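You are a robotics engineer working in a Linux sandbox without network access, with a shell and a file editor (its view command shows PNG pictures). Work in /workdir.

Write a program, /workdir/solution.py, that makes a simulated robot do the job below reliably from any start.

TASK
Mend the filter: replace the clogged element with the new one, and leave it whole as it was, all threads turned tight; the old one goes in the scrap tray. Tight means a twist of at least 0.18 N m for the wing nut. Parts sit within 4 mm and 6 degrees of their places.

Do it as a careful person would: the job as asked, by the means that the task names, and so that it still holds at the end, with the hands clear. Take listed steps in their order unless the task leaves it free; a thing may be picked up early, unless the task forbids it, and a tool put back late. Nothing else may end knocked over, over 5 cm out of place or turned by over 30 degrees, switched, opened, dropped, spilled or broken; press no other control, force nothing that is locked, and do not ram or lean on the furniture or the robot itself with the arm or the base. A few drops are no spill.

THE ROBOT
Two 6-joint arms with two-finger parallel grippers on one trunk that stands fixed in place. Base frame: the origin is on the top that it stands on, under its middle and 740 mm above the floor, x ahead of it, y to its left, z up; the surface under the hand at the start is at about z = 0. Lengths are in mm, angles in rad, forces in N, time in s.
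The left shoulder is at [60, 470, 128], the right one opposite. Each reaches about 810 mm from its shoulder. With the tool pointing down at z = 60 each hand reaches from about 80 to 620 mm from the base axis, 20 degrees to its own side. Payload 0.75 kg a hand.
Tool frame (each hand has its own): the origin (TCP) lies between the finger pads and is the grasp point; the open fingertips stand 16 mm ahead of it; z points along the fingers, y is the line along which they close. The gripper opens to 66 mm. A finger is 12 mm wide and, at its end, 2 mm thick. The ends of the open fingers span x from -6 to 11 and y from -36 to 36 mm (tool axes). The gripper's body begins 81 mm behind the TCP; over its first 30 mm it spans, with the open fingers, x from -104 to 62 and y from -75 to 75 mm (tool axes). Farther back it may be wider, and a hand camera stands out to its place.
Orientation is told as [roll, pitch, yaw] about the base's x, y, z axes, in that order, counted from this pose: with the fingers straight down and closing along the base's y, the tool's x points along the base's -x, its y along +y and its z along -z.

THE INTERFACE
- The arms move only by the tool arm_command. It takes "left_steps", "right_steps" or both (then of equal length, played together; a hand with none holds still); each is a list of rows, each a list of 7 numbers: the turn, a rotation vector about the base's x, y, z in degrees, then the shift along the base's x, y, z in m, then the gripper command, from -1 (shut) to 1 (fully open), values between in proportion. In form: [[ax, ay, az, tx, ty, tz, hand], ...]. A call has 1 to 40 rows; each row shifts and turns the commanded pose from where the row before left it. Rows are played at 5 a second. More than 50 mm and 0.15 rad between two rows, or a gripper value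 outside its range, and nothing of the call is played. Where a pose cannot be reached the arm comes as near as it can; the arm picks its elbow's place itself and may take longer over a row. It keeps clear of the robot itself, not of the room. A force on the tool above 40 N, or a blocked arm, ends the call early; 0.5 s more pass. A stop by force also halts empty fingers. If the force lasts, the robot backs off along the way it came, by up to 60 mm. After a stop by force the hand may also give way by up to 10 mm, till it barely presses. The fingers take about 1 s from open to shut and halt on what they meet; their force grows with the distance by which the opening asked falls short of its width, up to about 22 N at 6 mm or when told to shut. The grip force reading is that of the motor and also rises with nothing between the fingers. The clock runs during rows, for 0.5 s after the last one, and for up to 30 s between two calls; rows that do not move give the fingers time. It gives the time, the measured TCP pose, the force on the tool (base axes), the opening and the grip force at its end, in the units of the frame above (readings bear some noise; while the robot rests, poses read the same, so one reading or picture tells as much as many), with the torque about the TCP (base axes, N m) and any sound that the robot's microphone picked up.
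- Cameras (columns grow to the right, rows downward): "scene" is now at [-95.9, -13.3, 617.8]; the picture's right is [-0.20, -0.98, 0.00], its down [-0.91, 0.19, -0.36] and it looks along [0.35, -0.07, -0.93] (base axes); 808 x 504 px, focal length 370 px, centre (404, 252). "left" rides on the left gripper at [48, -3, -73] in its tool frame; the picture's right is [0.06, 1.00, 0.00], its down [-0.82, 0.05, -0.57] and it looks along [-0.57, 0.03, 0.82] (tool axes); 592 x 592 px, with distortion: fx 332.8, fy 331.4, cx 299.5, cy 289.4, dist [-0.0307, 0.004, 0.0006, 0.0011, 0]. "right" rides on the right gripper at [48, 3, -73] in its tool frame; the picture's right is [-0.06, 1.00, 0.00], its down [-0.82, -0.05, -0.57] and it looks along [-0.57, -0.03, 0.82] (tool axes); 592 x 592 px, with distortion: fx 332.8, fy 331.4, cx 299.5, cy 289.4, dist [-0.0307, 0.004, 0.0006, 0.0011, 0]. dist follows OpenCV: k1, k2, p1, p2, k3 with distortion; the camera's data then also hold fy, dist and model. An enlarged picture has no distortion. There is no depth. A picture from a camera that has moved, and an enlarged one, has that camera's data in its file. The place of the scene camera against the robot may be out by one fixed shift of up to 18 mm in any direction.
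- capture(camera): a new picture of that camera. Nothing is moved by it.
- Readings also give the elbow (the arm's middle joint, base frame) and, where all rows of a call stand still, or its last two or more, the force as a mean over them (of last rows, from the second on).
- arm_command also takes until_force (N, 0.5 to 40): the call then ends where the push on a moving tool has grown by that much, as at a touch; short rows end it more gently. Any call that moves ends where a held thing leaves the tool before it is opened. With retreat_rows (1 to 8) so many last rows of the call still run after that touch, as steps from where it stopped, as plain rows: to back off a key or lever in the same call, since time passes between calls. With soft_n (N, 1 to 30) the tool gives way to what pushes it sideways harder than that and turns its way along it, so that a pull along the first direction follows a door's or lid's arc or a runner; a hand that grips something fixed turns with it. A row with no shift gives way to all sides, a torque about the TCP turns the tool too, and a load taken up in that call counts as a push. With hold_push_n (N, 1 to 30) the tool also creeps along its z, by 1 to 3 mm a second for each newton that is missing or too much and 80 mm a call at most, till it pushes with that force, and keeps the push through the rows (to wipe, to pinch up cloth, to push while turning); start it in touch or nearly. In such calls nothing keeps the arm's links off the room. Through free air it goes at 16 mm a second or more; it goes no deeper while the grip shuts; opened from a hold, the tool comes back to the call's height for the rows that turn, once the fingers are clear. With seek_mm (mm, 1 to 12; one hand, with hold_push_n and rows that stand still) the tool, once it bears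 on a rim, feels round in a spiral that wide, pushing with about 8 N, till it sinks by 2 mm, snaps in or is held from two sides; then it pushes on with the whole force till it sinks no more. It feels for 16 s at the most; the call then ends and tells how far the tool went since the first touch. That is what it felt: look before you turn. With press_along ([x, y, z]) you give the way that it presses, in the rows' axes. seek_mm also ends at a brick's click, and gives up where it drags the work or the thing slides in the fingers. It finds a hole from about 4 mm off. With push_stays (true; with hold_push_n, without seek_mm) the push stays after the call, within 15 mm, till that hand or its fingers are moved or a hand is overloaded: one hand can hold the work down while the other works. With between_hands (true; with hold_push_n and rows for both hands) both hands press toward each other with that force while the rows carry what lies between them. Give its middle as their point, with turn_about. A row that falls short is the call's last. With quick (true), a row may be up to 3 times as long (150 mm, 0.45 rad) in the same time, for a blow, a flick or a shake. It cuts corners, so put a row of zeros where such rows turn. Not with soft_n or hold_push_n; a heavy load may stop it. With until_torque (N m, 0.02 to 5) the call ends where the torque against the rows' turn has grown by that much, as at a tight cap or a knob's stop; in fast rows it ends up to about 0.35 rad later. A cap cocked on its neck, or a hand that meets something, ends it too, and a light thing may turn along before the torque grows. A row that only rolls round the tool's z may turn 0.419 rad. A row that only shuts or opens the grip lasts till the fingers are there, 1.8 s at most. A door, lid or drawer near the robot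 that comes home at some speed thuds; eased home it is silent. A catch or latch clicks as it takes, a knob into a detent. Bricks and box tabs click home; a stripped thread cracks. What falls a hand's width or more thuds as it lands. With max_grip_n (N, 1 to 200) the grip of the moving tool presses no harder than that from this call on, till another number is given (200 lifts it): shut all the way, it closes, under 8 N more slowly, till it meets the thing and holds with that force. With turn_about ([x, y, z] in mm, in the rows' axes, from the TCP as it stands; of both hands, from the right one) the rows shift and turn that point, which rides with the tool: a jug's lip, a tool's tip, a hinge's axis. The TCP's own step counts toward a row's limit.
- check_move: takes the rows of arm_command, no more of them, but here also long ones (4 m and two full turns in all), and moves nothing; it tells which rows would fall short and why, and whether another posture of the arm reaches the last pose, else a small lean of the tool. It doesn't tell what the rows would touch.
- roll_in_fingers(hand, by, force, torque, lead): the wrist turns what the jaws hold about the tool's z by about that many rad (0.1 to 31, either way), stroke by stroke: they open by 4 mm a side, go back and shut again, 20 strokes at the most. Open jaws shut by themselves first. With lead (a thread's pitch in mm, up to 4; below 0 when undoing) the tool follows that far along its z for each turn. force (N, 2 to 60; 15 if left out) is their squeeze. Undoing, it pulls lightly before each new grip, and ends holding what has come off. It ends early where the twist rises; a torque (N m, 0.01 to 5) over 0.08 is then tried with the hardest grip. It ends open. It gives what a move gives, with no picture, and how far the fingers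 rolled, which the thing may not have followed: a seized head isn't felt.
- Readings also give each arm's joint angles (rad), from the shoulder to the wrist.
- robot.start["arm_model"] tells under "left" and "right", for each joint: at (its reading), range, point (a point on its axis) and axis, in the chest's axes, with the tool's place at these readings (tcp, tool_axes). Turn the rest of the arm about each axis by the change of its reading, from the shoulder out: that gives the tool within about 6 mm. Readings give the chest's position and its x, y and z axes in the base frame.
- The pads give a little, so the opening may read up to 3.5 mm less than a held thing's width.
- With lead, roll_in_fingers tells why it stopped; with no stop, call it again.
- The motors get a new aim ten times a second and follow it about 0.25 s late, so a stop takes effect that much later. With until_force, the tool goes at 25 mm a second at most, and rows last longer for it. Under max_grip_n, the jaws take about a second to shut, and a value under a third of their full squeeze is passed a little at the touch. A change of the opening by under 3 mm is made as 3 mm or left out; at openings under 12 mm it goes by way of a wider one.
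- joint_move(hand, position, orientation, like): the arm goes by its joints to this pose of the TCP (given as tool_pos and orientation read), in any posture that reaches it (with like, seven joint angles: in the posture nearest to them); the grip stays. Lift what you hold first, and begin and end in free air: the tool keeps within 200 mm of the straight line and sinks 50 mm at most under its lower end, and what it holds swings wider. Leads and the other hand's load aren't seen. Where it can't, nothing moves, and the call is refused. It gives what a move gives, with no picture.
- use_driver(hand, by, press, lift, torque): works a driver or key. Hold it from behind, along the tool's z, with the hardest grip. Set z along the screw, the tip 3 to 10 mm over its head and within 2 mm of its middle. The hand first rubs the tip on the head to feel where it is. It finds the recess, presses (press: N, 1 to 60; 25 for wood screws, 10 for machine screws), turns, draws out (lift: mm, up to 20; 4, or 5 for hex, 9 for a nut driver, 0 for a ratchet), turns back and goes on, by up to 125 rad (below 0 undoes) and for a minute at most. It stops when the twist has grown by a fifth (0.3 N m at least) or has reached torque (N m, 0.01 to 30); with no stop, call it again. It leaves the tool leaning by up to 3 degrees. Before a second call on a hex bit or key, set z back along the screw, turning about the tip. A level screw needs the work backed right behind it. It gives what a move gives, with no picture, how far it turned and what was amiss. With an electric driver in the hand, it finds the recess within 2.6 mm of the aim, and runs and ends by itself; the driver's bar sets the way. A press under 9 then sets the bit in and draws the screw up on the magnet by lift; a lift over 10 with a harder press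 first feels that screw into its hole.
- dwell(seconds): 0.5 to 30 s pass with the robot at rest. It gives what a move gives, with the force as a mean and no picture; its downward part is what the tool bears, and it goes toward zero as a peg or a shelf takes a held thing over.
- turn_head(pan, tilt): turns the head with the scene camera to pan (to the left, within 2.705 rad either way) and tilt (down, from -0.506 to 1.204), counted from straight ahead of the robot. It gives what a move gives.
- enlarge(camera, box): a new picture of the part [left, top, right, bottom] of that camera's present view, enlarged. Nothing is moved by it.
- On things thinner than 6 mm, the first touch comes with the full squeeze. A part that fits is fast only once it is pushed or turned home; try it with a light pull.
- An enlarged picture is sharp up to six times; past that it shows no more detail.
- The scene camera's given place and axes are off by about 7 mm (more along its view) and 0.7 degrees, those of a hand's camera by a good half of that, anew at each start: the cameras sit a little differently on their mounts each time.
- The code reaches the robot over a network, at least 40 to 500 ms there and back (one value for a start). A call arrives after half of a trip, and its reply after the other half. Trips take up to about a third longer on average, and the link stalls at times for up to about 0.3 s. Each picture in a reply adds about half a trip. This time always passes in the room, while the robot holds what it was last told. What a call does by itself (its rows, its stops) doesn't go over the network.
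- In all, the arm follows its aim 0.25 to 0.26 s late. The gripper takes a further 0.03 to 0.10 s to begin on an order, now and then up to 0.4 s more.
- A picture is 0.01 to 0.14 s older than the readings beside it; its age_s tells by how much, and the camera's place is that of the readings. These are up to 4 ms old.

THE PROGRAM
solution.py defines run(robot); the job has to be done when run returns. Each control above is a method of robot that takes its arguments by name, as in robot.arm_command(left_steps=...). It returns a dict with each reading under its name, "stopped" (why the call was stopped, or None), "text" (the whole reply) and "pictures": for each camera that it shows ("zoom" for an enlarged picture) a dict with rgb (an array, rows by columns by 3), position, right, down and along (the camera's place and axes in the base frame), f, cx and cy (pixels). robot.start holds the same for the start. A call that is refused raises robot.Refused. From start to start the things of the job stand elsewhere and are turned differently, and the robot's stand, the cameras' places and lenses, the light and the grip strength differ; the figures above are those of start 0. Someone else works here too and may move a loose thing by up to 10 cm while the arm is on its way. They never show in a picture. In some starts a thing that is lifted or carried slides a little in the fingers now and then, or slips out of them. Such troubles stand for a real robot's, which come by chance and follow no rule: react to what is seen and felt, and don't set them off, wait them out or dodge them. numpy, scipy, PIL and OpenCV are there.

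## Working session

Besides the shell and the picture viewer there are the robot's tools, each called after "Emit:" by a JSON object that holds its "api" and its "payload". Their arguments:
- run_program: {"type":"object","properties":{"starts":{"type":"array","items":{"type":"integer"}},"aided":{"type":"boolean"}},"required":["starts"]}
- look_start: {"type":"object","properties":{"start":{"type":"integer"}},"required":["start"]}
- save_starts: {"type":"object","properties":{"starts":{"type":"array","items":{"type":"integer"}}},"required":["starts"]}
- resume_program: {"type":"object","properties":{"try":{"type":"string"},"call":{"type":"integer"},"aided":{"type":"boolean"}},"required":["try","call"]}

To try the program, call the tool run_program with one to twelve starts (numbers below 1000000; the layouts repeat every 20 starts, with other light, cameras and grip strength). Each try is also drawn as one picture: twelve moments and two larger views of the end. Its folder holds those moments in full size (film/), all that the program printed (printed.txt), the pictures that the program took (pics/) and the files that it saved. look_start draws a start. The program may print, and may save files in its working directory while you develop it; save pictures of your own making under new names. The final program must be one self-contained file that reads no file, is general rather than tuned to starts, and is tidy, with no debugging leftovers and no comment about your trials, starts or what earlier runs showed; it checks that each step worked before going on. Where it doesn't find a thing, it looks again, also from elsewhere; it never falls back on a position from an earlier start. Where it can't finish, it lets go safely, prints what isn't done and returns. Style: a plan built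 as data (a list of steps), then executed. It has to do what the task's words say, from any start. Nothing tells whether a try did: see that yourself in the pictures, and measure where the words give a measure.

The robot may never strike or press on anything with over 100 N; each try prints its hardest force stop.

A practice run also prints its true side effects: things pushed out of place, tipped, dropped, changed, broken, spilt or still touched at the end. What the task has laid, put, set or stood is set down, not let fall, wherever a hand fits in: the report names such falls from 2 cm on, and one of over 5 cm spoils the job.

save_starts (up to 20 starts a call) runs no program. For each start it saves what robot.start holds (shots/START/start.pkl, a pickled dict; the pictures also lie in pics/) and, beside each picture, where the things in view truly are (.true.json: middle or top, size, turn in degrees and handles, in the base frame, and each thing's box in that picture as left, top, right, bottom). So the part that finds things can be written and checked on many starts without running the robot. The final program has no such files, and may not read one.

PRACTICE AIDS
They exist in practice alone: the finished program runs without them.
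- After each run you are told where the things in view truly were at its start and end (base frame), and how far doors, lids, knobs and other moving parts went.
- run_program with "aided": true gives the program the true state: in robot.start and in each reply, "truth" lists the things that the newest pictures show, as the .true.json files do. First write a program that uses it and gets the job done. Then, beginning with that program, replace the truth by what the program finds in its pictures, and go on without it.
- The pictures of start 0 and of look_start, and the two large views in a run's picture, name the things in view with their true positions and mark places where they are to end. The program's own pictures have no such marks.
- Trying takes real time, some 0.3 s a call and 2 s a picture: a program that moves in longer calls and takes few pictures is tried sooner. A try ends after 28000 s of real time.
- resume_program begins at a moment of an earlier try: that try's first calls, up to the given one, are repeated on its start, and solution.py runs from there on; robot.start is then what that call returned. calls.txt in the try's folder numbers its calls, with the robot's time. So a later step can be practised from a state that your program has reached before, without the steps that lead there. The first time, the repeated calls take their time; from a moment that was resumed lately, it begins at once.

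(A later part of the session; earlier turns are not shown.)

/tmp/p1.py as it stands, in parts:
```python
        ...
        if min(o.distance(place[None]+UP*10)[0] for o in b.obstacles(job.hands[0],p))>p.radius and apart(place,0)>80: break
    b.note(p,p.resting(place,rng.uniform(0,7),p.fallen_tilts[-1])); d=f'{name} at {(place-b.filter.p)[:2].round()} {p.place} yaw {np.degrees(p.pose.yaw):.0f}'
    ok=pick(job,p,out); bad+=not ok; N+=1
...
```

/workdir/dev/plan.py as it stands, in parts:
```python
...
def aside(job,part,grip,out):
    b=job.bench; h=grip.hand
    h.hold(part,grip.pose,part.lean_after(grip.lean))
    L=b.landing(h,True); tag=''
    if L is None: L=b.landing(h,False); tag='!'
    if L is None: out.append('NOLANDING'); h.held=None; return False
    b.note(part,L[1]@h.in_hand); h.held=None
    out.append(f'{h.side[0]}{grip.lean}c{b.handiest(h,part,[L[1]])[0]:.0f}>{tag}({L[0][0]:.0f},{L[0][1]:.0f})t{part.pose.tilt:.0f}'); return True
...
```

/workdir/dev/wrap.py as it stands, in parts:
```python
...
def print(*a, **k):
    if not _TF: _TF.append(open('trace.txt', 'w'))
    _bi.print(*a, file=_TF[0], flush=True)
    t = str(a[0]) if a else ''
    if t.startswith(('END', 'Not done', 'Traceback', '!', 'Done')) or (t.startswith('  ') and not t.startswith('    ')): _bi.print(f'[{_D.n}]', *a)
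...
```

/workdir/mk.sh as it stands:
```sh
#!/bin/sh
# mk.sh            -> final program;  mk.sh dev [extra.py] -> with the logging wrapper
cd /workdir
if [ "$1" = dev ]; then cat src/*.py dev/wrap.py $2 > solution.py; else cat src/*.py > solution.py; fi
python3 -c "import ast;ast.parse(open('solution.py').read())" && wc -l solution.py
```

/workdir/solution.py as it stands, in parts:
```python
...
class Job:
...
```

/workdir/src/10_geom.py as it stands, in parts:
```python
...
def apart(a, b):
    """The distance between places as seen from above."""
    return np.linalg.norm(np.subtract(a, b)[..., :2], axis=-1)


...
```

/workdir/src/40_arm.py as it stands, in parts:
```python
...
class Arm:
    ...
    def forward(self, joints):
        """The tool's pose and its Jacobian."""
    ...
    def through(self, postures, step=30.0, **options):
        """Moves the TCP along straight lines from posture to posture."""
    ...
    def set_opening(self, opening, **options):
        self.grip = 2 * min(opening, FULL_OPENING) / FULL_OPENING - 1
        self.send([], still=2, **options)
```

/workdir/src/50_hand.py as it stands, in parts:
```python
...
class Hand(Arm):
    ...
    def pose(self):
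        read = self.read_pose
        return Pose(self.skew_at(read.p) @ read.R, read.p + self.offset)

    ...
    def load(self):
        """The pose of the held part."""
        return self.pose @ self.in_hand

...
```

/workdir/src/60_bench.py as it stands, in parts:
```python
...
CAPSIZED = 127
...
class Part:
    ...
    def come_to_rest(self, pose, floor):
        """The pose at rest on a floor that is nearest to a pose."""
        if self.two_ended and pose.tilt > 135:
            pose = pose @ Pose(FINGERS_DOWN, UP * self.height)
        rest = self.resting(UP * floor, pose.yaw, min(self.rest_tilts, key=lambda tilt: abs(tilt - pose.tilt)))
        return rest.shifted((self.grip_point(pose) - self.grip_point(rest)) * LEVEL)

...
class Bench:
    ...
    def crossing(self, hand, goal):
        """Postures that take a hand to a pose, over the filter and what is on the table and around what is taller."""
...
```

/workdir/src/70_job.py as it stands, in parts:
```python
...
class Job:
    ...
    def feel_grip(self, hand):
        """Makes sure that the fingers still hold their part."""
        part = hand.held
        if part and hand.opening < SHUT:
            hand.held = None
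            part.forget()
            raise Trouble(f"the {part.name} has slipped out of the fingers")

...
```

```bash
cd /workdir && sed -i 's/if self.two_ended and pose.tilt > 135:/if self.two_ended and pose.tilt > CAPSIZED:/' src/60_bench.py && sed -i 's/part.lean_after(grip.lean)/grip.last_lean/; s/grip\.lean/grip.last_lean:.0f/; s/g\.lean/g.last_lean/' dev/plan.py && sed -i 's/h.hold(part,grip.pose,grip.last_lean:.0f)/h.hold(part,grip.pose,grip.last_lean)/' dev/plan.py && sed -i 's/p.fallen_tilts\[-1\]/rng.choice(p.rest_tilts[1:])/; s/\[.wing nut.,.spring.,.wing nut.,.new element.,.cover.,.spring.\]/["wing nut","spring","cover","new element","cover","cover"]/; s/yaw {np.degrees(p.pose.yaw):.0f}/yaw {np.degrees(p.pose.yaw):.0f} tilt {p.pose.tilt:.0f}/' /tmp/p1.py && python3 dev/plan.py && python3 /tmp/p1.py | cut -c1-170
```

```text
0 [ 150. -100.] |win r0c1>(0,-140)t0 |cov r0c0>(180,-280)t0 |spr r0c0>(-40,-240)t0 |clo l21 |new r0 |spr r0 |cov r0 |win r0 5.9s
1 [150.   0.] |win l0c5>(-20,120)t0 |cov r0c1>(-20,-140)t0 |spr r0c9>(220,-140)t0 |clo l0 |new r0 |spr r0 |cov r0 |win l0 1.8s
2 [250. 100.] |win l0c0>(100,100)t0 |cov l0c0>(80,220)t0 |spr l0c10>(240,240)t0 |clo l0 |new r0c0>(120,-20)t0 l0 |spr l0 |cov l0 |win l0 2.2s
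3 [150.   0.] |win l0c5>(-20,120)t0 |cov r0c1>(-20,-140)t0 |spr r0c3>(240,-140)t0 |clo l0 |new r0 |spr r0 |cov r0 |win l0 1.8s
4 [250.   0.] |win l0c0>(100,80)t0 |cov r0c0>(220,-200)t0 |spr l0c10>(240,140)t0 |clo l0 |new r0 |spr l0 |cov r0 |win r0 1.8s
5 [250.   0.] |win l0c0>(100,80)t0 |cov r0c0>(200,-220)t0 |spr l0c10>(240,140)t0 |clo l0 |new r0 |spr l0 |cov r0 |win r0 1.9s
6 [250.  50.] |win l0c0>(100,80)t0 |cov l0c0>(60,200)t0 |spr l0c10>(180,180)t0 |clo l0 |new r14 |spr l0 |cov l0 |win l0 3.0s
7 [200.   0.] |win r0c0>(200,-180)t0 |cov r0c1>(40,-120)t0 |spr r0c9>(140,-140)t0 |clo l0 |new r0 |spr r0 |cov r0 |win r0 1.8s
8 [300. 100.] |win l0c1>(160,100)t0 |cov l0c0>(120,240)t0 |spr l0c11>(300,240)t0 |clo l0 |new l7 |spr l0 |cov l0 |win l0 1.5s
9 [250.   0.] |win r0c0>(100,-80)t0 |cov l0c0>(100,80)t0 |spr l0c10>(240,140)t0 |clo l0 |new r0 |spr l0 |cov l0 |win l0 1.8s
10 [250. -50.] |win r0c0>(100,-80)t0 |cov r0c0>(140,-240)t0 |spr r0c7>(140,-140)t0 |clo l14 |new r0 |spr r0 |cov r0 |win r0 3.6s
11 [200.   0.] |win l0c1>(40,120)t0 |cov l0c0>(380,220)t0 |spr l0c10>(200,140)t0 |clo l0 |new r0 |spr l0 |cov l0 |win l0 1.7s
12 [200.   0.] |win r0c0>(200,-180)t0 |cov l0c1>(20,140)t0 |spr r0c5>(120,-140)t0 |clo l0 |new r0 |spr r0 |cov l0 |win r0 1.7s
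13 [ 300. -100.] |win r0c0>(280,-280)t0 |cov r0c0>(140,-40)t0 |spr r0c3>(180,-280)t0 |clo l28 |new r0 |spr r0 |cov r0 |win r0 3.4s
14 [350. -50.] |win r0c0>(200,-100)t0 |cov r0c0>(400,-240)t0 |spr r0c2>(160,-200)t0 |clo l28 |new r0 |spr r0 |cov r0 |win r0 3.3s
15 [300. -50.] |win r0c0>(140,-80)t0 |cov r0c0>(140,-220)t0 |spr r0c2>(340,-260)t0 |clo l21 |new r0 |spr r0 |cov r0 |win r0 4.7s
16 [350. -50.] |win r0c0>(200,-60)t0 |cov r0c0>(340,-240)t0 |spr r0c8>(240,-120)t0 |clo l28 |new r0 |spr r0 |cov r0 |win r0 3.4s
17 [200.   0.] |win r0c3>(220,-160)t0 |cov r0c1>(-20,-140)t0 |spr r0c0>(140,-240)t0 |clo l0 |new r0 |spr r0 |cov r0 |win r0 1.7s
18 [250. -50.] |win r0c0>(100,-80)t0 |cov r0c0>(140,-240)t0 |spr r0c7>(140,-140)t0 |clo l14 |new r0 |spr r0 |cov r0 |win r0 3.5s
19 [200.   0.] |win l0c1>(40,120)t0 |cov l0c0>(380,200)t0 |spr l0c10>(200,140)t0 |clo l0 |new r0 |spr l0 |cov l0 |win l0 1.7s
0 wing nut at [ -79. -158.] table yaw -142 tilt 119 r0c1>(0,-140)t119 r54c5>(0,-140)t0 r0 1.1s
0 spring at [-64. 110.] table yaw 11 tilt 90 r0c0>(20,-240)t90 r46c5>(20,-240)t0 r0 2.6s
0 cover at [108. 128.] table yaw -100 tilt 180 l54c5>(-80,100)t90 l46c3>(-20,120)t0 r14 4.2s
0 new element at [ -48. -112.] table yaw 40 tilt 90 r46c7>(60,-240)t0 r0 2.6s
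0 cover at [ -27. -168.] table yaw 156 tilt 180 r54c5>(180,-280)t90 r46c4>(180,-280)t0 r0 2.0s
0 cover at [  48. -136.] table yaw 124 tilt 90 r0c2>(180,-280)t90 r46c4>(180,-280)t0 r0 1.5s
0 wing nut at [-196.  -52.] table yaw 15 tilt 119 r0c1>(0,-140)t119 r54c5>(0,-140)t0 r0 1.1s
0 spring at [-73. -84.] table yaw -122 tilt 90 r46c5>(20,-240)t0 r0 2.1s
0 cover at [  72. -158.] table yaw 14 tilt 135 r54c5>(-60,-260)t90 r46c4>(180,-280)t0 r0 1.9s
0 new element at [122. 127.] table yaw 12 tilt 90 NOGRIP 2.1s
0 cover at [  63. -145.] table yaw 11 tilt 180 r54c9>(180,-280)t90 r46c4>(180,-280)t0 r0 1.7s
0 cover at [-188.  -90.] table yaw 27 tilt 180 r54c59>(180,-280)t90 r46c4>(180,-280)t0 r0 2.2s
2 wing nut at [-96.  86.] table yaw 27 tilt 90 l0c1>(100,100)t90 l46c4>(100,100)t0 l0 0.7s
2 spring at [ -85. -122.] table yaw -35 tilt 90 r46c4>(120,-20)t0 l0 0.9s
2 cover at [ -69. -202.] table yaw 148 tilt 135 r54c8>(120,-80)t90 r46c3>(120,-20)t0 l0 1.4s
2 new element at [-116. -103.] table yaw -20 tilt 90 l0c4>(-40,120)t90 l46c4>(-40,120)t0 l0 1.7s
2 cover at [  43. -207.] table yaw 51 tilt 90 r0c3>(120,-20)t90 r46c3>(120,-20)t0 l0 0.9s
2 cover at [-104.  -48.] table yaw 39 tilt 180 l54c5>(80,220)t90 l46c4>(80,220)t0 l0 1.4s
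2 wing nut at [  -8. -213.] table yaw 11 tilt 119 r0c2>(120,20)t119 l54c5>(100,100)t0 l0 0.7s
2 spring at [-108. -108.] table yaw 78 tilt 90 l0c8>(140,40)t90 l46c4>(-20,120)t0 l0 1.6s
2 cover at [-123.  -74.] table yaw 36 tilt 180 l54c5>(80,220)t90 l46c4>(80,220)t0 l0 1.2s
2 new element at [ -97. -123.] table yaw 26 tilt 90 l46c4>(-40,120)t0 l0 1.0s
2 cover at [-186.   73.] table yaw -171 tilt 135 l54c5>(80,220)t90 l46c4>(80,220)t0 l0 1.0s
2 cover at [ -38. -134.] table yaw 66 tilt 180 r54c5>(120,-80)t90 r46c3>(120,-20)t0 l0 1.6s
4 wing nut at [   0. -111.] table yaw -75 tilt 90 r46c4>(100,-80)t0 l0 0.5s
4 spring at [-171.  -74.] table yaw 37 tilt 90 r46c4>(100,-80)t0 l0 1.4s
4 cover at [ -78. -145.] table yaw 6 tilt 135 r54c5>(220,-200)t90 r46c4>(220,-200)t0 r0 1.3s
4 new element at [-100.   51.] table yaw 39 tilt 90 l0c0>(80,200)t90 l46c4>(80,200)t0 l0 2.3s
4 cover at [-119.  145.] table yaw 90 tilt 135 r54c5>(220,-200)t90 r46c4>(220,-200)t0 r0 1.2s
4 cover at [  41. -187.] table yaw 34 tilt 135 r54c5>(220,-200)t90 r46c4>(220,-200)t0 r0 1.3s
4 wing nut at [-167.  -68.] table yaw 7 tilt 90 r0c0>(100,-80)t90 r46c4>(100,-80)t0 l0 0.8s
4 spring at [-86. 162.] table yaw -131 tilt 90 l46c14>(180,140)t0 l0 1.1s
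4 cover at [97. 75.] table yaw 30 tilt 135 l54c5>(60,200)t90 l46c4>(60,200)t0 l0 1.3s
4 new element at [-126.  -24.] table yaw 170 tilt 90 l0c0>(80,200)t90 l46c4>(80,200)t0 l0 2.3s
4 cover at [  40. -146.] table yaw -29 tilt 180 r54c5>(220,-200)t90 r46c4>(220,-200)t0 r0 1.6s
4 cover at [-154.   10.] table yaw 51 tilt 135 r54c5>(220,-200)t90 r46c4>(220,-200)t0 r0 1.2s
6 wing nut at [ 38. -98.] table yaw 76 tilt 119 NOGRIP 0.1s
6 spring at [ -95. -100.] table yaw 0 tilt 90 r0c1>(240,-120)t90 r46c4>(240,-120)t0 r7 2.7s
6 cover at [-142.  156.] table yaw 80 tilt 180 l54c5>(60,200)t90 l46c4>(60,200)t0 l0 2.2s
6 new element at [ 108. -103.] table yaw 89 tilt 90 r46c4>(240,-140)t0 r14 3.8s
6 cover at [  48. -168.] table yaw -101 tilt 180 r54c54>(240,-140)t90 r46c3>(240,-140)t0 r14 3.6s
6 cover at [ 75. 135.] table yaw -81 tilt 135 l54c5>(60,200)t90 l46c4>(60,200)t0 l0 1.6s
6 wing nut at [  60. -195.] table yaw 137 tilt 90 r46c4>(240,-120)t0 r7 1.1s
6 spring at [132. -78.] table yaw -169 tilt 90 r0c1>(240,-120)t90 r46c4>(240,-120)t0 r7 2.8s
6 cover at [97. 90.] table yaw 158 tilt 90 l0c2>(60,200)t90 l46c4>(60,200)t0 l0 1.6s
6 new element at [ -36. -172.] table yaw 33 tilt 90 r46c4>(240,-140)t0 r14 3.8s
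6 cover at [-112.   89.] table yaw 171 tilt 180 l54c5>(60,200)t90 l46c4>(60,200)t0 l0 2.1s
6 cover at [106. -62.] table yaw -173 tilt 90 r0c1>(240,-140)t90 r46c3>(240,-140)t0 r14 3.1s
7 wing nut at [  26. -204.] table yaw -30 tilt 90 r0c4>(200,-180)t90 r46c4>(200,-180)t0 r0 0.8s
7 spring at [-122.   20.] table yaw 81 tilt 90 r-21c16>(140,-140)t90 r46c5>(100,-240)t0 r0 1.7s
7 cover at [-122. -175.] table yaw -73 tilt 90 r0c1>(40,-140)t90 r46c3>(40,-140)t0 r0 1.3s
7 new element at [  58. -131.] table yaw -174 tilt 90 r0c2>(100,-240)t90 r46c5>(100,-240)t0 r0 2.3s
7 cover at [-100.  -19.] table yaw 63 tilt 135 r54c5>(40,-140)t90 r46c3>(40,-140)t0 r0 1.2s
7 cover at [-129.   81.] table yaw -134 tilt 180 l54c5>(20,140)t90 l46c3>(20,140)t0 l0 1.5s
7 wing nut at [ 29. 159.] table yaw -44 tilt 90 l-21c53>(40,120)t90 l46c4>(40,120)t0 l0 0.9s
7 spring at [-68. -60.] table yaw 27 tilt 90 l-7c2>(40,120)t90 l46c4>(40,120)t0 l0 1.8s
7 cover at [-100.   37.] table yaw 111 tilt 135 l-14c1>(20,140)t135 l54c5>(20,140)t90 l46c3>(20,140)t0 l0 1.7s
7 new element at [-124.   88.] table yaw -148 tilt 90 l0c2>(40,120)t90 l46c4>(40,120)t0 l0 2.1s
7 cover at [-129.   99.] table yaw -89 tilt 135 l54c10>(20,140)t90 l46c3>(20,140)t0 l0 1.2s
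7 cover at [-145.   67.] table yaw -123 tilt 135 l54c5>(20,140)t90 l46c3>(20,140)t0 l0 1.2s
10 wing nut at [-79.  75.] table yaw -141 tilt 119 l54c5>(80,100)t0 r0 0.6s
10 spring at [ -51. -110.] table yaw -133 tilt 90 r0c1>(280,-220)t90 r46c4>(280,-220)t0 r0 2.0s
10 cover at [-173.  -87.] table yaw -98 tilt 135 l54c5>(60,120)t90 l46c4>(60,120)t0 r14 3.4s
10 new element at [-83. -32.] table yaw 119 tilt 90 NOGRIP 1.8s
10 cover at [-112.  134.] table yaw -166 tilt 90 r0c1>(240,-240)t90 r46c4>(240,-240)t0 r0 1.5s
10 cover at [ 23. 127.] table yaw -155 tilt 180 l54c5>(60,120)t90 l46c4>(60,120)t0 r14 3.7s
10 wing nut at [-142.  -63.] table yaw -70 tilt 119 r54c5>(100,-80)t0 r0 0.6s
10 spring at [-68. 163.] table yaw -132 tilt 90 l46c4>(120,60)t0 r0 1.7s
10 cover at [-104.   32.] table yaw 93 tilt 90 r0c1>(240,-240)t90 r46c4>(240,-240)t0 r0 1.5s
10 new element at [   0. -151.] table yaw -108 tilt 90 r0c1>(280,-220)t90 r46c4>(280,-220)t0 r0 2.8s
10 cover at [-119.   27.] table yaw -115 tilt 135 l54c5>(60,120)t90 l46c4>(60,120)t0 r14 3.4s
10 cover at [-106. -143.] table yaw -41 tilt 135 r54c5>(240,-240)t90 r46c4>(240,-240)t0 r0 1.5s
13 wing nut at [93. 62.] table yaw 12 tilt 119 r0c3>(160,-100)t119 r54c5>(160,-100)t0 r0 0.8s
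13 spring at [  75. -116.] table yaw -76 tilt 90 r7c50>(160,-160)t90 r46c4>(160,-160)t0 r0 1.4s
13 cover at [-122.  161.] table yaw 107 tilt 135 r54c5>(140,-100)t90 l46c3>(140,-20)t0 r0 1.1s
13 new element at [116. 121.] table yaw 3 tilt 90 l46c4>(100,80)t0 r0 1.2s
13 cover at [ 37. 122.] table yaw 152 tilt 180 l54c6>(140,-20)t90 r46c3>(140,-100)t0 r0 1.2s
13 cover at [-158.   24.] table yaw 151 tilt 90 l0c1>(140,-20)t90 l46c3>(140,-20)t0 r0 1.1s
13 wing nut at [ 96. 152.] table yaw -92 tilt 119 l0c0>(140,-20)t119 r54c5>(160,-100)t0 r0 0.6s
13 spring at [ 96. 136.] table yaw -59 tilt 90 l0c1>(140,60)t90 l46c4>(140,60)t0 r0 1.5s
13 cover at [ 70. 155.] table yaw 143 tilt 135 l0c0>(140,-20)t135 r54c5>(140,-100)t90 l46c3>(140,-20)t0 r0 1.5s
13 new element at [88. 16.] table yaw 97 tilt 90 NOGRIP 0.8s
13 cover at [-95. -10.] table yaw -57 tilt 180 r54c4>(140,-100)t90 r46c3>(140,-100)t0 r0 1.3s
13 cover at [-200.   -3.] table yaw -119 tilt 90 r46c3>(140,-100)t0 r0 0.7s
14 wing nut at [-72.  96.] table yaw -162 tilt 119 l54c4>(180,0)t0 r0 0.4s
14 spring at [ 76. -44.] table yaw -18 tilt 90 r21c1>(280,-220)t90 r46c4>(280,-220)t0 r0 1.4s
14 cover at [107.   7.] table yaw 161 tilt 135 NOGRIP 0.4s
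14 new element at [ 93. -99.] table yaw 52 tilt 90 r0c1>(260,-240)t90 r46c4>(260,-240)t0 r0 1.9s
14 cover at [-101.   66.] table yaw 98 tilt 180 l54c4>(140,20)t90 l46c3>(140,20)t0 r0 1.3s
14 cover at [-210.   43.] table yaw -176 tilt 90 r0c1>(340,-240)t90 r46c3>(340,-240)t0 r0 0.9s
14 wing nut at [-117. -146.] table yaw 133 tilt 119 r54c4>(200,-100)t0 r0 0.3s
14 spring at [  49. -127.] table yaw 60 tilt 90 r-14c3>(280,-220)t90 r46c4>(280,-220)t0 r0 1.4s
14 cover at [ -1. 133.] table yaw -18 tilt 90 NOGRIP 0.3s
14 new element at [  71. -109.] table yaw 34 tilt 90 r0c1>(260,-240)t90 r46c4>(260,-240)t0 r0 2.0s
14 cover at [-192.   27.] table yaw 6 tilt 180 r54c5>(340,-240)t90 r46c3>(340,-240)t0 r0 1.3s
14 cover at [-131.   48.] table yaw 80 tilt 180 r54c4>(340,-240)t90 r46c3>(340,-240)t0 r0 1.2s
6 96
```

```bash
cd /workdir && grep -c "CAPSIZED" src/60_bench.py && cat > dev/x_drop.py <<'E'

# practice only: lets each part fall once on its way
_cross0 = Job.cross
class _F: done = set(); rng = None; names = ('wing nut', 'cover', 'spring', 'new element', 'clogged element'); p = 0.6
def _cross(self, hand, goal):
    if _F.rng is None: _F.rng = np.random.default_rng(int(abs(self.link.robot.start['left_tool_pos'][0]) * 1000 + abs(self.link.robot.start['right_tool_pos'][1]) * 77) + 5)
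    part = hand.held
    if part and part.name in _F.names and part.name not in _F.done and apart(hand.pose.p, goal.p) > 110:
        _F.done.add(part.name)
        if _F.rng.random() < _F.p:
            way = self.bench.crossing(hand, goal)
            ok = [k for k in range(2, len(way) - 1) if apart(hand.forward(way[k])[0].p + hand.offset, self.bench.filter.p) > 95] or [len(way) - 2]
            k = _F.rng.choice(ok)
            way = way[:k + 1]; way[-1] = way[-1] + np.array([0, 0, 0, _F.rng.uniform(-0.4, 0.4), _F.rng.uniform(-0.5, 0.5), 0])
            hand.through(way)
            print(f'! DROP {part.name} from {hand.load.p}')
            hand.set_opening(66); hand.set_opening(0)
            hand.resting = False
            self.feel_grip(hand)
    return _cross0(self, hand, goal)
Job.cross = _cross
E
sh mk.sh dev dev/x_drop.py
```

```text
6
1829 solution.py
```

Emit:
{"api": "run_program", "payload": {"starts": [3,16,7,4,0,2,8,10,13,6,19,14], "aided": true}}

```text
start 3: the program ran to its end; ended at 464 s after 301 calls; force stops 0; side effects: none; picture: runs/021_start3/film.png
truly, at the start (base frame, mm): new element middle [151.0, -200.0, 33.0], turned -95.0 degrees; filter cover middle [150.0, 0.0, 110.0], turned -90.0 degrees; wing nut middle [150.0, 0.0, 156.0], turned -90.0 degrees; scrap tray top [150.0, 270.0, 4.0], turned -90.0 degrees; diesel filter leaflet middle [374.0, 65.0, 133.0], turned -80.0 degrees; scrap tray middle [150.0, 270.0, 15.0], turned -90.0 degrees
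truly, at the end (base frame, mm): 
[152] ! DROP wing nut from [128.6  89.3 190.5]
[154]   the wing nut has slipped out of the fingers
[191] ! DROP spring from [228.7 196.2 211.4]
[193]   the spring has slipped out of the fingers
[211]   the clogged element has slipped out of the fingers
[300]   the arm does not reach so far
[300]   the arm does not reach so far
[300]   the arm does not reach so far
[300]   the arm does not reach so far
[300]   the arm does not reach so far
[300]   the arm does not reach so far
[300]   the arm does not reach so far
[300]   the arm does not reach so far
[300] Not done: put the spring back; put the cover back; put the wing nut on; tighten the wing nut; take the hands clear
[301] END calls 301 sim 464.0 real 461 cpu 27

start 16: the program ran to its end; ended at 989 s after 680 calls; force stops 0; side effects: none; picture: runs/021_start16/film.png
truly, at the start (base frame, mm): new element middle [190.0, -188.0, 33.0], turned -71.0 degrees; filter cover middle [350.0, -50.0, 110.0], turned -90.0 degrees; wing nut middle [350.0, -50.0, 156.0], turned -90.0 degrees; scrap tray top [350.0, 220.0, 4.0], turned -90.0 degrees; scrap tray middle [350.0, 220.0, 15.0], turned -90.0 degrees; diesel filter leaflet middle [563.0, -16.0, 133.0], turned -89.0 degrees
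truly, at the end (base frame, mm): new element middle [190.0, -188.0, 33.0], turned -71.0 degrees; hold-down spring middle [350.0, -50.0, 114.0], turned -90.0 degrees; filter cover middle [504.0, -181.0, 37.0], turned -29.0 degrees; wing nut middle [132.0, -69.0, 9.0], turned -72.0 degrees; clogged element middle [350.0, -50.0, 73.0], turned -90.0 degrees; scrap tray top [350.0, 220.0, 4.0], turned -90.0 degrees; scrap tray middle [350.0, 220.0, 15.0], turned -90.0 degrees
[126] ! DROP wing nut from [ 186.7 -168.7  207.5]
[128]   the wing nut has slipped out of the fingers
[217] ! DROP cover from [ 424.6 -150.9  196.9]
[219]   the cover has slipped out of the fingers
[286]   the cover is not to be seen
[351]   the cover is not to be seen
[416]   the cover is not to be seen
[482]   the cover is not to be seen
[548]   the cover is not to be seen
[613]   the cover is not to be seen
[679]   the cover is not to be seen
[679] Not done: take the cover off; take the spring off; put the clogged element in the scrap tray; fit the new element; put the spring back; put the cover back; put the wing nut on; tighten the wing nut; take the hands clear
[680] END calls 680 sim 988.4 real 918 cpu 71

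start 7: the program ran to its end; ended at 1024 s after 774 calls; force stops 0; side effects: none; picture: runs/021_start7/film.png
truly, at the start (base frame, mm): new element middle [81.0, -256.0, 33.0], turned 36.0 degrees; filter cover middle [200.0, 0.0, 110.0], turned -90.0 degrees; wing nut middle [200.0, 0.0, 156.0], turned -90.0 degrees; scrap tray top [200.0, 270.0, 4.0], turned -90.0 degrees; diesel filter leaflet middle [390.0, -93.0, 133.0], turned -79.0 degrees; scrap tray middle [200.0, 270.0, 15.0], turned -90.0 degrees
truly, at the end (base frame, mm): filter cover middle [200.0, 0.0, 110.0], turned -62.0 degrees; wing nut middle [129.0, -13.0, 9.0], turned 108.0 degrees; clogged element middle [203.0, 270.0, 37.0], turned 148.0 degrees; scrap tray top [200.0, 270.0, 4.0], turned -90.0 degrees; scrap tray middle [200.0, 270.0, 15.0], turned -90.0 degrees; spray can middle [510.0, 560.0, 100.0], turned -90.0 degrees; fuel filter box middle [520.0, -455.0, 45.0], turned -93.0 degrees
[124] ! DROP wing nut from [69.5 81.7 98.8]
[126]   the wing nut has slipped out of the fingers
[192] ! DROP cover from [ 31.1 140.1 126.1]
[194]   the cover has slipped out of the fingers
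[236] ! DROP clogged element from [285.8 109.8 194.2]
[238]   the clogged element has slipped out of the fingers
[250]   the clogged element is not where it was
[394]   the wing nut is out of reach
[445]   the wing nut is out of reach
[501]   the wing nut is out of reach
[554]   the wing nut is out of reach
[609]   the wing nut is out of reach
[667]   the wing nut is out of reach
[720]   the wing nut is out of reach
[773]   the wing nut is out of reach
[773] Not done: put the wing nut on; tighten the wing nut; take the hands clear
[774] END calls 774 sim 1023.6 real 1053 cpu 140

start 4: the program ran to its end; ended at 1385 s after 744 calls; force stops 0; side effects: df element on the floor; picture: runs/021_start4/film.png
truly, at the start (base frame, mm): new element middle [105.0, -48.0, 33.0], turned 96.0 degrees; filter cover middle [250.0, 0.0, 110.0], turned -90.0 degrees; wing nut middle [250.0, 0.0, 156.0], turned -90.0 degrees; scrap tray top [250.0, 270.0, 4.0], turned -90.0 degrees; scrap tray middle [250.0, 270.0, 15.0], turned -90.0 degrees; fuel filter box middle [570.0, -455.0, 45.0], turned -93.0 degrees; fuel filter box middle [560.0, -550.0, 45.0], turned -85.0 degrees; diesel filter leaflet middle [468.0, -83.0, 133.0], turned -102.0 degrees
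truly, at the end (base frame, mm): hold-down spring middle [197.0, -239.0, 8.0], turned 92.0 degrees; filter cover middle [13.0, 168.0, 34.0], turned -108.0 degrees; wing nut middle [134.0, 202.0, 9.0], turned 14.0 degrees; clogged element middle [250.0, 270.0, 37.0], turned -64.0 degrees; scrap tray top [250.0, 270.0, 4.0], turned -90.0 degrees; scrap tray middle [250.0, 270.0, 15.0], turned -90.0 degrees
[121] ! DROP wing nut from [ 95.2 111.7 189.4]
[123]   the wing nut has slipped out of the fingers
[218]   the cover has slipped out of the fingers
[260] ! DROP spring from [ 200.1 -188.   172.3]
[262]   the spring has slipped out of the fingers
[300] ! DROP new element from [ 25.7  46.8 170.8]
[302]   the new element has slipped out of the fingers
[366]   the new element is not to be seen
[429]   the new element is not to be seen
[492]   the new element is not to be seen
[555]   the new element is not to be seen
[617]   the new element is not to be seen
[680]   the new element is not to be seen
[743]   the new element is not to be seen
[743] Not done: fit the new element; put the spring back; put the cover back; put the wing nut on; tighten the wing nut; take the hands clear
[744] END calls 744 sim 1384.5 real 1114 cpu 72

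start 0: the program ran to its end; ended at 705 s after 474 calls; force stops 0; side effects: none; picture: runs/021_start0/film.png
truly, at the start (base frame, mm): new element middle [42.0, -318.0, 33.0], turned 135.0 degrees; filter cover middle [150.0, -100.0, 110.0], turned -90.0 degrees; wing nut middle [150.0, -100.0, 156.0], turned -90.0 degrees; scrap tray top [150.0, 170.0, 4.0], turned -90.0 degrees; diesel filter leaflet middle [363.0, -208.0, 133.0], turned -81.0 degrees; spray can middle [460.0, 460.0, 100.0], turned -90.0 degrees; fuel filter box middle [470.0, -555.0, 45.0], turned -93.0 degrees
truly, at the end (base frame, mm): filter cover middle [150.0, -100.0, 110.0], turned -73.0 degrees; wing nut middle [150.0, -100.0, 156.0], turned 63.0 degrees; clogged element middle [150.0, 163.0, 37.0], turned -76.0 degrees; spray can middle [460.0, 460.0, 100.0], turned -90.0 degrees; diesel filter leaflet middle [370.0, -207.0, 133.0], turned -80.0 degrees; fuel filter box middle [470.0, -555.0, 45.0], turned -93.0 degrees; scrap tray middle [150.0, 170.0, 15.0], turned -90.0 degrees; fuel filter box middle [460.0, -650.0, 45.0], turned -85.0 degrees
[169] ! DROP cover from [ 233.  -265.7  106.3]
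[171]   the cover has slipped out of the fingers
[469] ! twist_home True M 0.5 friction 0.11
[474] Done: the filter is mended.
[474] END calls 474 sim 704.5 real 701 cpu 34

start 2: the program ran to its end; ended at 1448 s after 1281 calls; force stops 0; side effects: none; picture: runs/021_start2/film.png
truly, at the start (base frame, mm): new element middle [194.0, -181.0, 33.0], turned -36.0 degrees; filter cover middle [250.0, 100.0, 110.0], turned -90.0 degrees; wing nut middle [250.0, 100.0, 156.0], turned -90.0 degrees; scrap tray top [250.0, 370.0, 4.0], turned -90.0 degrees; scrap tray middle [250.0, 370.0, 15.0], turned -90.0 degrees; fuel filter box middle [560.0, -450.0, 45.0], turned -85.0 degrees; fuel filter box middle [570.0, -355.0, 45.0], turned -93.0 degrees; diesel filter leaflet middle [452.0, 42.0, 133.0], turned -80.0 degrees
truly, at the end (base frame, mm): new element middle [251.0, 99.0, 73.0], turned -6.0 degrees; hold-down spring middle [312.0, 238.0, 14.0], turned -20.0 degrees; filter cover middle [12.0, 196.0, 37.0], turned -177.0 degrees; wing nut middle [183.0, 200.0, 12.0], turned -179.0 degrees; clogged element middle [251.0, 370.0, 37.0], turned -60.0 degrees; scrap tray top [250.0, 370.0, 4.0], turned -90.0 degrees; scrap tray middle [250.0, 370.0, 15.0], turned -90.0 degrees
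[137] ! DROP wing nut from [160.2  80.  184.3]
[139]   the wing nut has slipped out of the fingers
[158] ! DROP cover from [ 53.7 215.4 213.5]
[160]   the cover has slipped out of the fingers
[252] ! DROP spring from [119.5 181.7 187.7]
[254]   the spring has slipped out of the fingers
[362]   the spring is not to be seen
[471]   the spring is not to be seen
[663]   the spring is out of reach
[763]   the spring is not to be seen
[869]   the spring is not where it was
[970]   the arm does not reach so far
[973]   the spring is not where it was
[1073]   the spring is not to be seen
[1176]   the spring is not to be seen
[1280]   the spring is not where it was
[1280] Not done: put the spring back; put the cover back; put the wing nut on; tighten the wing nut; take the hands clear
[1281] END calls 1281 sim 1448.1 real 1456 cpu 189

start 8: the program ran to its end; ended at 1047 s after 731 calls; force stops 0; side effects: none; picture: runs/021_start8/film.png
truly, at the start (base frame, mm): new element middle [324.0, -44.0, 33.0], turned 72.0 degrees; filter cover middle [300.0, 100.0, 110.0], turned -90.0 degrees; wing nut middle [300.0, 100.0, 156.0], turned -90.0 degrees; scrap tray top [300.0, 370.0, 4.0], turned -90.0 degrees; scrap tray middle [300.0, 370.0, 15.0], turned -90.0 degrees; fuel filter box middle [610.0, -450.0, 45.0], turned -85.0 degrees; fuel filter box middle [620.0, -355.0, 45.0], turned -93.0 degrees; diesel filter leaflet middle [536.0, 14.0, 133.0], turned -98.0 degrees
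truly, at the end (base frame, mm): filter cover middle [300.0, 100.0, 110.0], turned -179.0 degrees; wing nut middle [300.0, 100.0, 156.0], turned 94.0 degrees; clogged element middle [299.0, 368.0, 37.0], turned -61.0 degrees; scrap tray top [300.0, 370.0, 4.0], turned -90.0 degrees; scrap tray middle [300.0, 370.0, 15.0], turned -90.0 degrees
[219] ! DROP cover from [219.7 137.4 123.2]
[221]   the cover has slipped out of the fingers
[240] ! DROP spring from [358.3 224.2  99.4]
[242]   the spring has slipped out of the fingers
[265] ! DROP clogged element from [212.7 184.8 204.5]
[267]   the clogged element has slipped out of the fingers
[536]   the cover cannot be brought to its place
[726] ! twist_home True M 0.49 friction 0.11
[731] Done: the filter is mended.
[731] END calls 731 sim 1046.6 real 961 cpu 44

start 10: the program ran to its end; ended at 896 s after 710 calls; force stops 0; side effects: df clogged was dropped, not set down; picture: runs/021_start10/film.png
truly, at the start (base frame, mm): new element middle [274.0, -215.0, 33.0], turned 24.0 degrees; filter cover middle [250.0, -50.0, 110.0], turned -90.0 degrees; wing nut middle [250.0, -50.0, 156.0], turned -90.0 degrees; scrap tray top [250.0, 220.0, 4.0], turned -90.0 degrees; diesel filter leaflet middle [464.0, 16.0, 133.0], turned -86.0 degrees; scrap tray middle [250.0, 220.0, 15.0], turned -90.0 degrees
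truly, at the end (base frame, mm): new element middle [274.0, -215.0, 33.0], turned 24.0 degrees; hold-down spring middle [18.0, -182.0, 8.0], turned -46.0 degrees; filter cover middle [160.0, -356.0, 34.0], turned -104.0 degrees; wing nut middle [80.0, -100.0, 9.0], turned -20.0 degrees; clogged element middle [279.0, 200.0, 31.0], turned 98.0 degrees; scrap tray top [250.0, 220.0, 4.0], turned -90.0 degrees; scrap tray middle [250.0, 220.0, 15.0], turned -90.0 degrees
[129] ! DROP wing nut from [ 66.6 -32.5 193.6]
[131]   the wing nut has slipped out of the fingers
[151] ! DROP cover from [ 206.4 -290.2  222.6]
[153]   the cover has slipped out of the fingers
[196] ! DROP clogged element from [206.5 262.5  90.3]
[198]   the clogged element has slipped out of the fingers
[271]   the clogged element is not to be seen
[344]   the clogged element is not to be seen
[420]   the clogged element is not to be seen
[492]   the clogged element is not to be seen
[565]   the clogged element is not to be seen
[636]   the clogged element is not to be seen
[709]   the clogged element is not to be seen
[709] Not done: put the clogged element in the scrap tray; fit the new element; put the spring back; put the cover back; put the wing nut on; tighten the wing nut; take the hands clear
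[710] END calls 710 sim 895.6 real 905 cpu 71

start 13: the program ran to its end; ended at 626 s after 442 calls; force stops 0; side effects: none; picture: runs/021_start13/film.png
truly, at the start (base frame, mm): new element middle [160.0, -169.0, 33.0], turned -84.0 degrees; filter cover middle [300.0, -100.0, 110.0], turned -90.0 degrees; wing nut middle [300.0, -100.0, 156.0], turned -90.0 degrees; scrap tray top [300.0, 170.0, 4.0], turned -90.0 degrees; diesel filter leaflet middle [524.0, -84.0, 133.0], turned -101.0 degrees; spray can middle [610.0, 460.0, 100.0], turned -90.0 degrees; scrap tray middle [300.0, 170.0, 15.0], turned -90.0 degrees
truly, at the end (base frame, mm): filter cover middle [301.0, -100.0, 110.0], turned 23.0 degrees; wing nut middle [379.0, -182.0, 12.0], turned -81.0 degrees; clogged element middle [301.0, 166.0, 37.0], turned -29.0 degrees; scrap tray top [300.0, 170.0, 4.0], turned -90.0 degrees; scrap tray middle [300.0, 170.0, 15.0], turned -90.0 degrees
[124] ! DROP wing nut from [ 391.2 -169.8  197.9]
[126]   the wing nut has slipped out of the fingers
[144] ! DROP cover from [ 147.1 -350.5  124. ]
[146]   the cover has slipped out of the fingers
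[181] ! DROP spring from [213.3  43.9 198.3]
[183]   the spring has slipped out of the fingers
[244] ! DROP new element from [ 164.2 -118.1  186.6]
[246]   the new element has slipped out of the fingers
[413]   the wing nut is out of reach
[418]   the wing nut is out of reach
[422]   the wing nut is out of reach
[426]   the wing nut is out of reach
[430]   the wing nut is out of reach
[434]   the wing nut is out of reach
[438]   the wing nut is out of reach
[442]   the wing nut is out of reach
[442] Not done: put the wing nut on; tighten the wing nut; take the hands clear
[442] END calls 442 sim 609.7 real 655 cpu 49

start 6: the program ran to its end; ended at 926 s after 771 calls; force stops 0; side effects: df clogged was dropped, not set down; picture: runs/021_start6/film.png
truly, at the start (base frame, mm): new element middle [357.0, -138.0, 33.0], turned 122.0 degrees; filter cover middle [250.0, 50.0, 110.0], turned -90.0 degrees; wing nut middle [250.0, 50.0, 156.0], turned -90.0 degrees; scrap tray top [250.0, 320.0, 4.0], turned -90.0 degrees; scrap tray middle [250.0, 320.0, 15.0], turned -90.0 degrees; diesel filter leaflet middle [514.0, 73.0, 133.0], turned -89.0 degrees; fuel filter box middle [560.0, -500.0, 45.0], turned -85.0 degrees; fuel filter box middle [570.0, -405.0, 45.0], turned -93.0 degrees
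truly, at the end (base frame, mm): new element middle [357.0, -138.0, 33.0], turned 122.0 degrees; hold-down spring middle [225.0, 373.0, 12.0], turned 17.0 degrees; filter cover middle [208.0, -60.0, 39.0], turned 40.0 degrees; wing nut middle [103.0, -1.0, 8.0], turned -67.0 degrees; clogged element middle [231.0, 281.0, 31.0], turned 99.0 degrees; scrap tray top [250.0, 320.0, 4.0], turned -90.0 degrees; scrap tray middle [250.0, 320.0, 15.0], turned -90.0 degrees
[144] ! DROP wing nut from [139.5  52.8 181.5]
[146]   the wing nut has slipped out of the fingers
[163] ! DROP cover from [204.9  15.  204.2]
[165]   the cover has slipped out of the fingers
[183] ! DROP spring from [191.7 255.6 107.3]
[185]   the spring has slipped out of the fingers
[206] ! DROP clogged element from [254.  385.3 145.3]
[208]   the clogged element has slipped out of the fingers
[290]   the clogged element is not to be seen
[371]   the clogged element is not to be seen
[454]   the clogged element is not to be seen
[532]   the clogged element is not to be seen
[611]   the clogged element is not to be seen
[690]   the clogged element is not to be seen
[770]   the clogged element is not to be seen
[770] Not done: put the clogged element in the scrap tray; fit the new element; put the spring back; put the cover back; put the wing nut on; tighten the wing nut; take the hands clear
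[771] END calls 771 sim 926.2 real 966 cpu 85

start 19: the program ran to its end; ended at 981 s after 827 calls; force stops 0; side effects: df clogged was dropped, not set down; picture: runs/021_start19/film.png
truly, at the start (base frame, mm): new element middle [154.0, -323.0, 33.0], turned -74.0 degrees; filter cover middle [200.0, 0.0, 110.0], turned -90.0 degrees; wing nut middle [200.0, 0.0, 156.0], turned -90.0 degrees; scrap tray top [200.0, 270.0, 4.0], turned -90.0 degrees; diesel filter leaflet middle [455.0, -123.0, 133.0], turned -90.0 degrees; scrap tray middle [200.0, 270.0, 15.0], turned -90.0 degrees
truly, at the end (base frame, mm): new element middle [154.0, -323.0, 33.0], turned -74.0 degrees; hold-down spring middle [105.0, 6.0, 15.0], turned -148.0 degrees; filter cover middle [318.0, -117.0, 34.0], turned -103.0 degrees; wing nut middle [49.0, 130.0, 12.0], turned 107.0 degrees; clogged element middle [361.0, 135.0, 28.0], turned 3.0 degrees; scrap tray top [200.0, 270.0, 4.0], turned -90.0 degrees; scrap tray middle [200.0, 270.0, 15.0], turned -90.0 degrees; spray can middle [510.0, 560.0, 100.0], turned -90.0 degrees; fuel filter box middle [520.0, -455.0, 45.0], turned -93.0 degrees; fuel filter box middle [510.0, -550.0, 45.0], turned -85.0 degrees
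[145] ! DROP cover from [ 287.9 -150.1  107.4]
[147]   the cover has slipped out of the fingers
[165] ! DROP spring from [106.6  33.6 117.8]
[167]   the spring has slipped out of the fingers
[207] ! DROP clogged element from [262.8 176.4 115.4]
[209]   the clogged element has slipped out of the fingers
[294]   the clogged element is not to be seen
[382]   the clogged element is not to be seen
[471]   the clogged element is not to be seen
[561]   the clogged element is not to be seen
[652]   the clogged element is not to be seen
[739]   the clogged element is not to be seen
[826]   the clogged element is not to be seen
[826] Not done: put the clogged element in the scrap tray; fit the new element; put the spring back; put the cover back; put the wing nut on; tighten the wing nut; take the hands clear
[827] END calls 827 sim 981.2 real 1021 cpu 112

start 14: the program ran to its end; ended at 1344 s after 1164 calls; force stops 0; side effects: none; picture: runs/021_start14/film.png
truly, at the start (base frame, mm): new element middle [266.0, -226.0, 33.0], turned 0.0 degrees; filter cover middle [350.0, -50.0, 110.0], turned -90.0 degrees; wing nut middle [350.0, -50.0, 156.0], turned -90.0 degrees; scrap tray top [350.0, 220.0, 4.0], turned -90.0 degrees; scrap tray middle [350.0, 220.0, 15.0], turned -90.0 degrees; diesel filter leaflet middle [593.0, 45.0, 133.0], turned -87.0 degrees
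truly, at the end (base frame, mm): new element middle [351.0, -49.0, 73.0], turned 77.0 degrees; hold-down spring middle [390.0, -78.0, 21.0], turned 63.0 degrees; filter cover middle [309.0, -290.0, 34.0], turned -128.0 degrees; wing nut middle [139.0, -63.0, 9.0], turned 53.0 degrees; clogged element middle [353.0, 217.0, 37.0], turned -76.0 degrees; scrap tray top [350.0, 220.0, 4.0], turned -90.0 degrees; scrap tray middle [350.0, 220.0, 15.0], turned -90.0 degrees
[141] ! DROP wing nut from [ 279.  -128.8  149.5]
[143]   the wing nut has slipped out of the fingers
[234] ! DROP cover from [ 368.2 -289.8  195.8]
[236]   the cover has slipped out of the fingers
[258] ! DROP spring from [ 441.6 -145.5  128.7]
[260]   the spring has slipped out of the fingers
[352]   the spring is not to be seen
[484] ! DROP new element from [ 382.  -179.1  186.9]
[486]   the new element has slipped out of the fingers
[551]   the spring is out of reach
[619]   the spring is not where it was
[713]   the spring is not where it was
[810]   the spring is not where it was
[903]   the spring is out of reach
[996]   the spring is out of reach
[1069]   the spring is not where it was
[1163]   the spring is not where it was
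[1163] Not done: put the spring back; put the cover back; put the wing nut on; tighten the wing nut; take the hands clear
[1164] END calls 1164 sim 1344.3 real 1314 cpu 148
```

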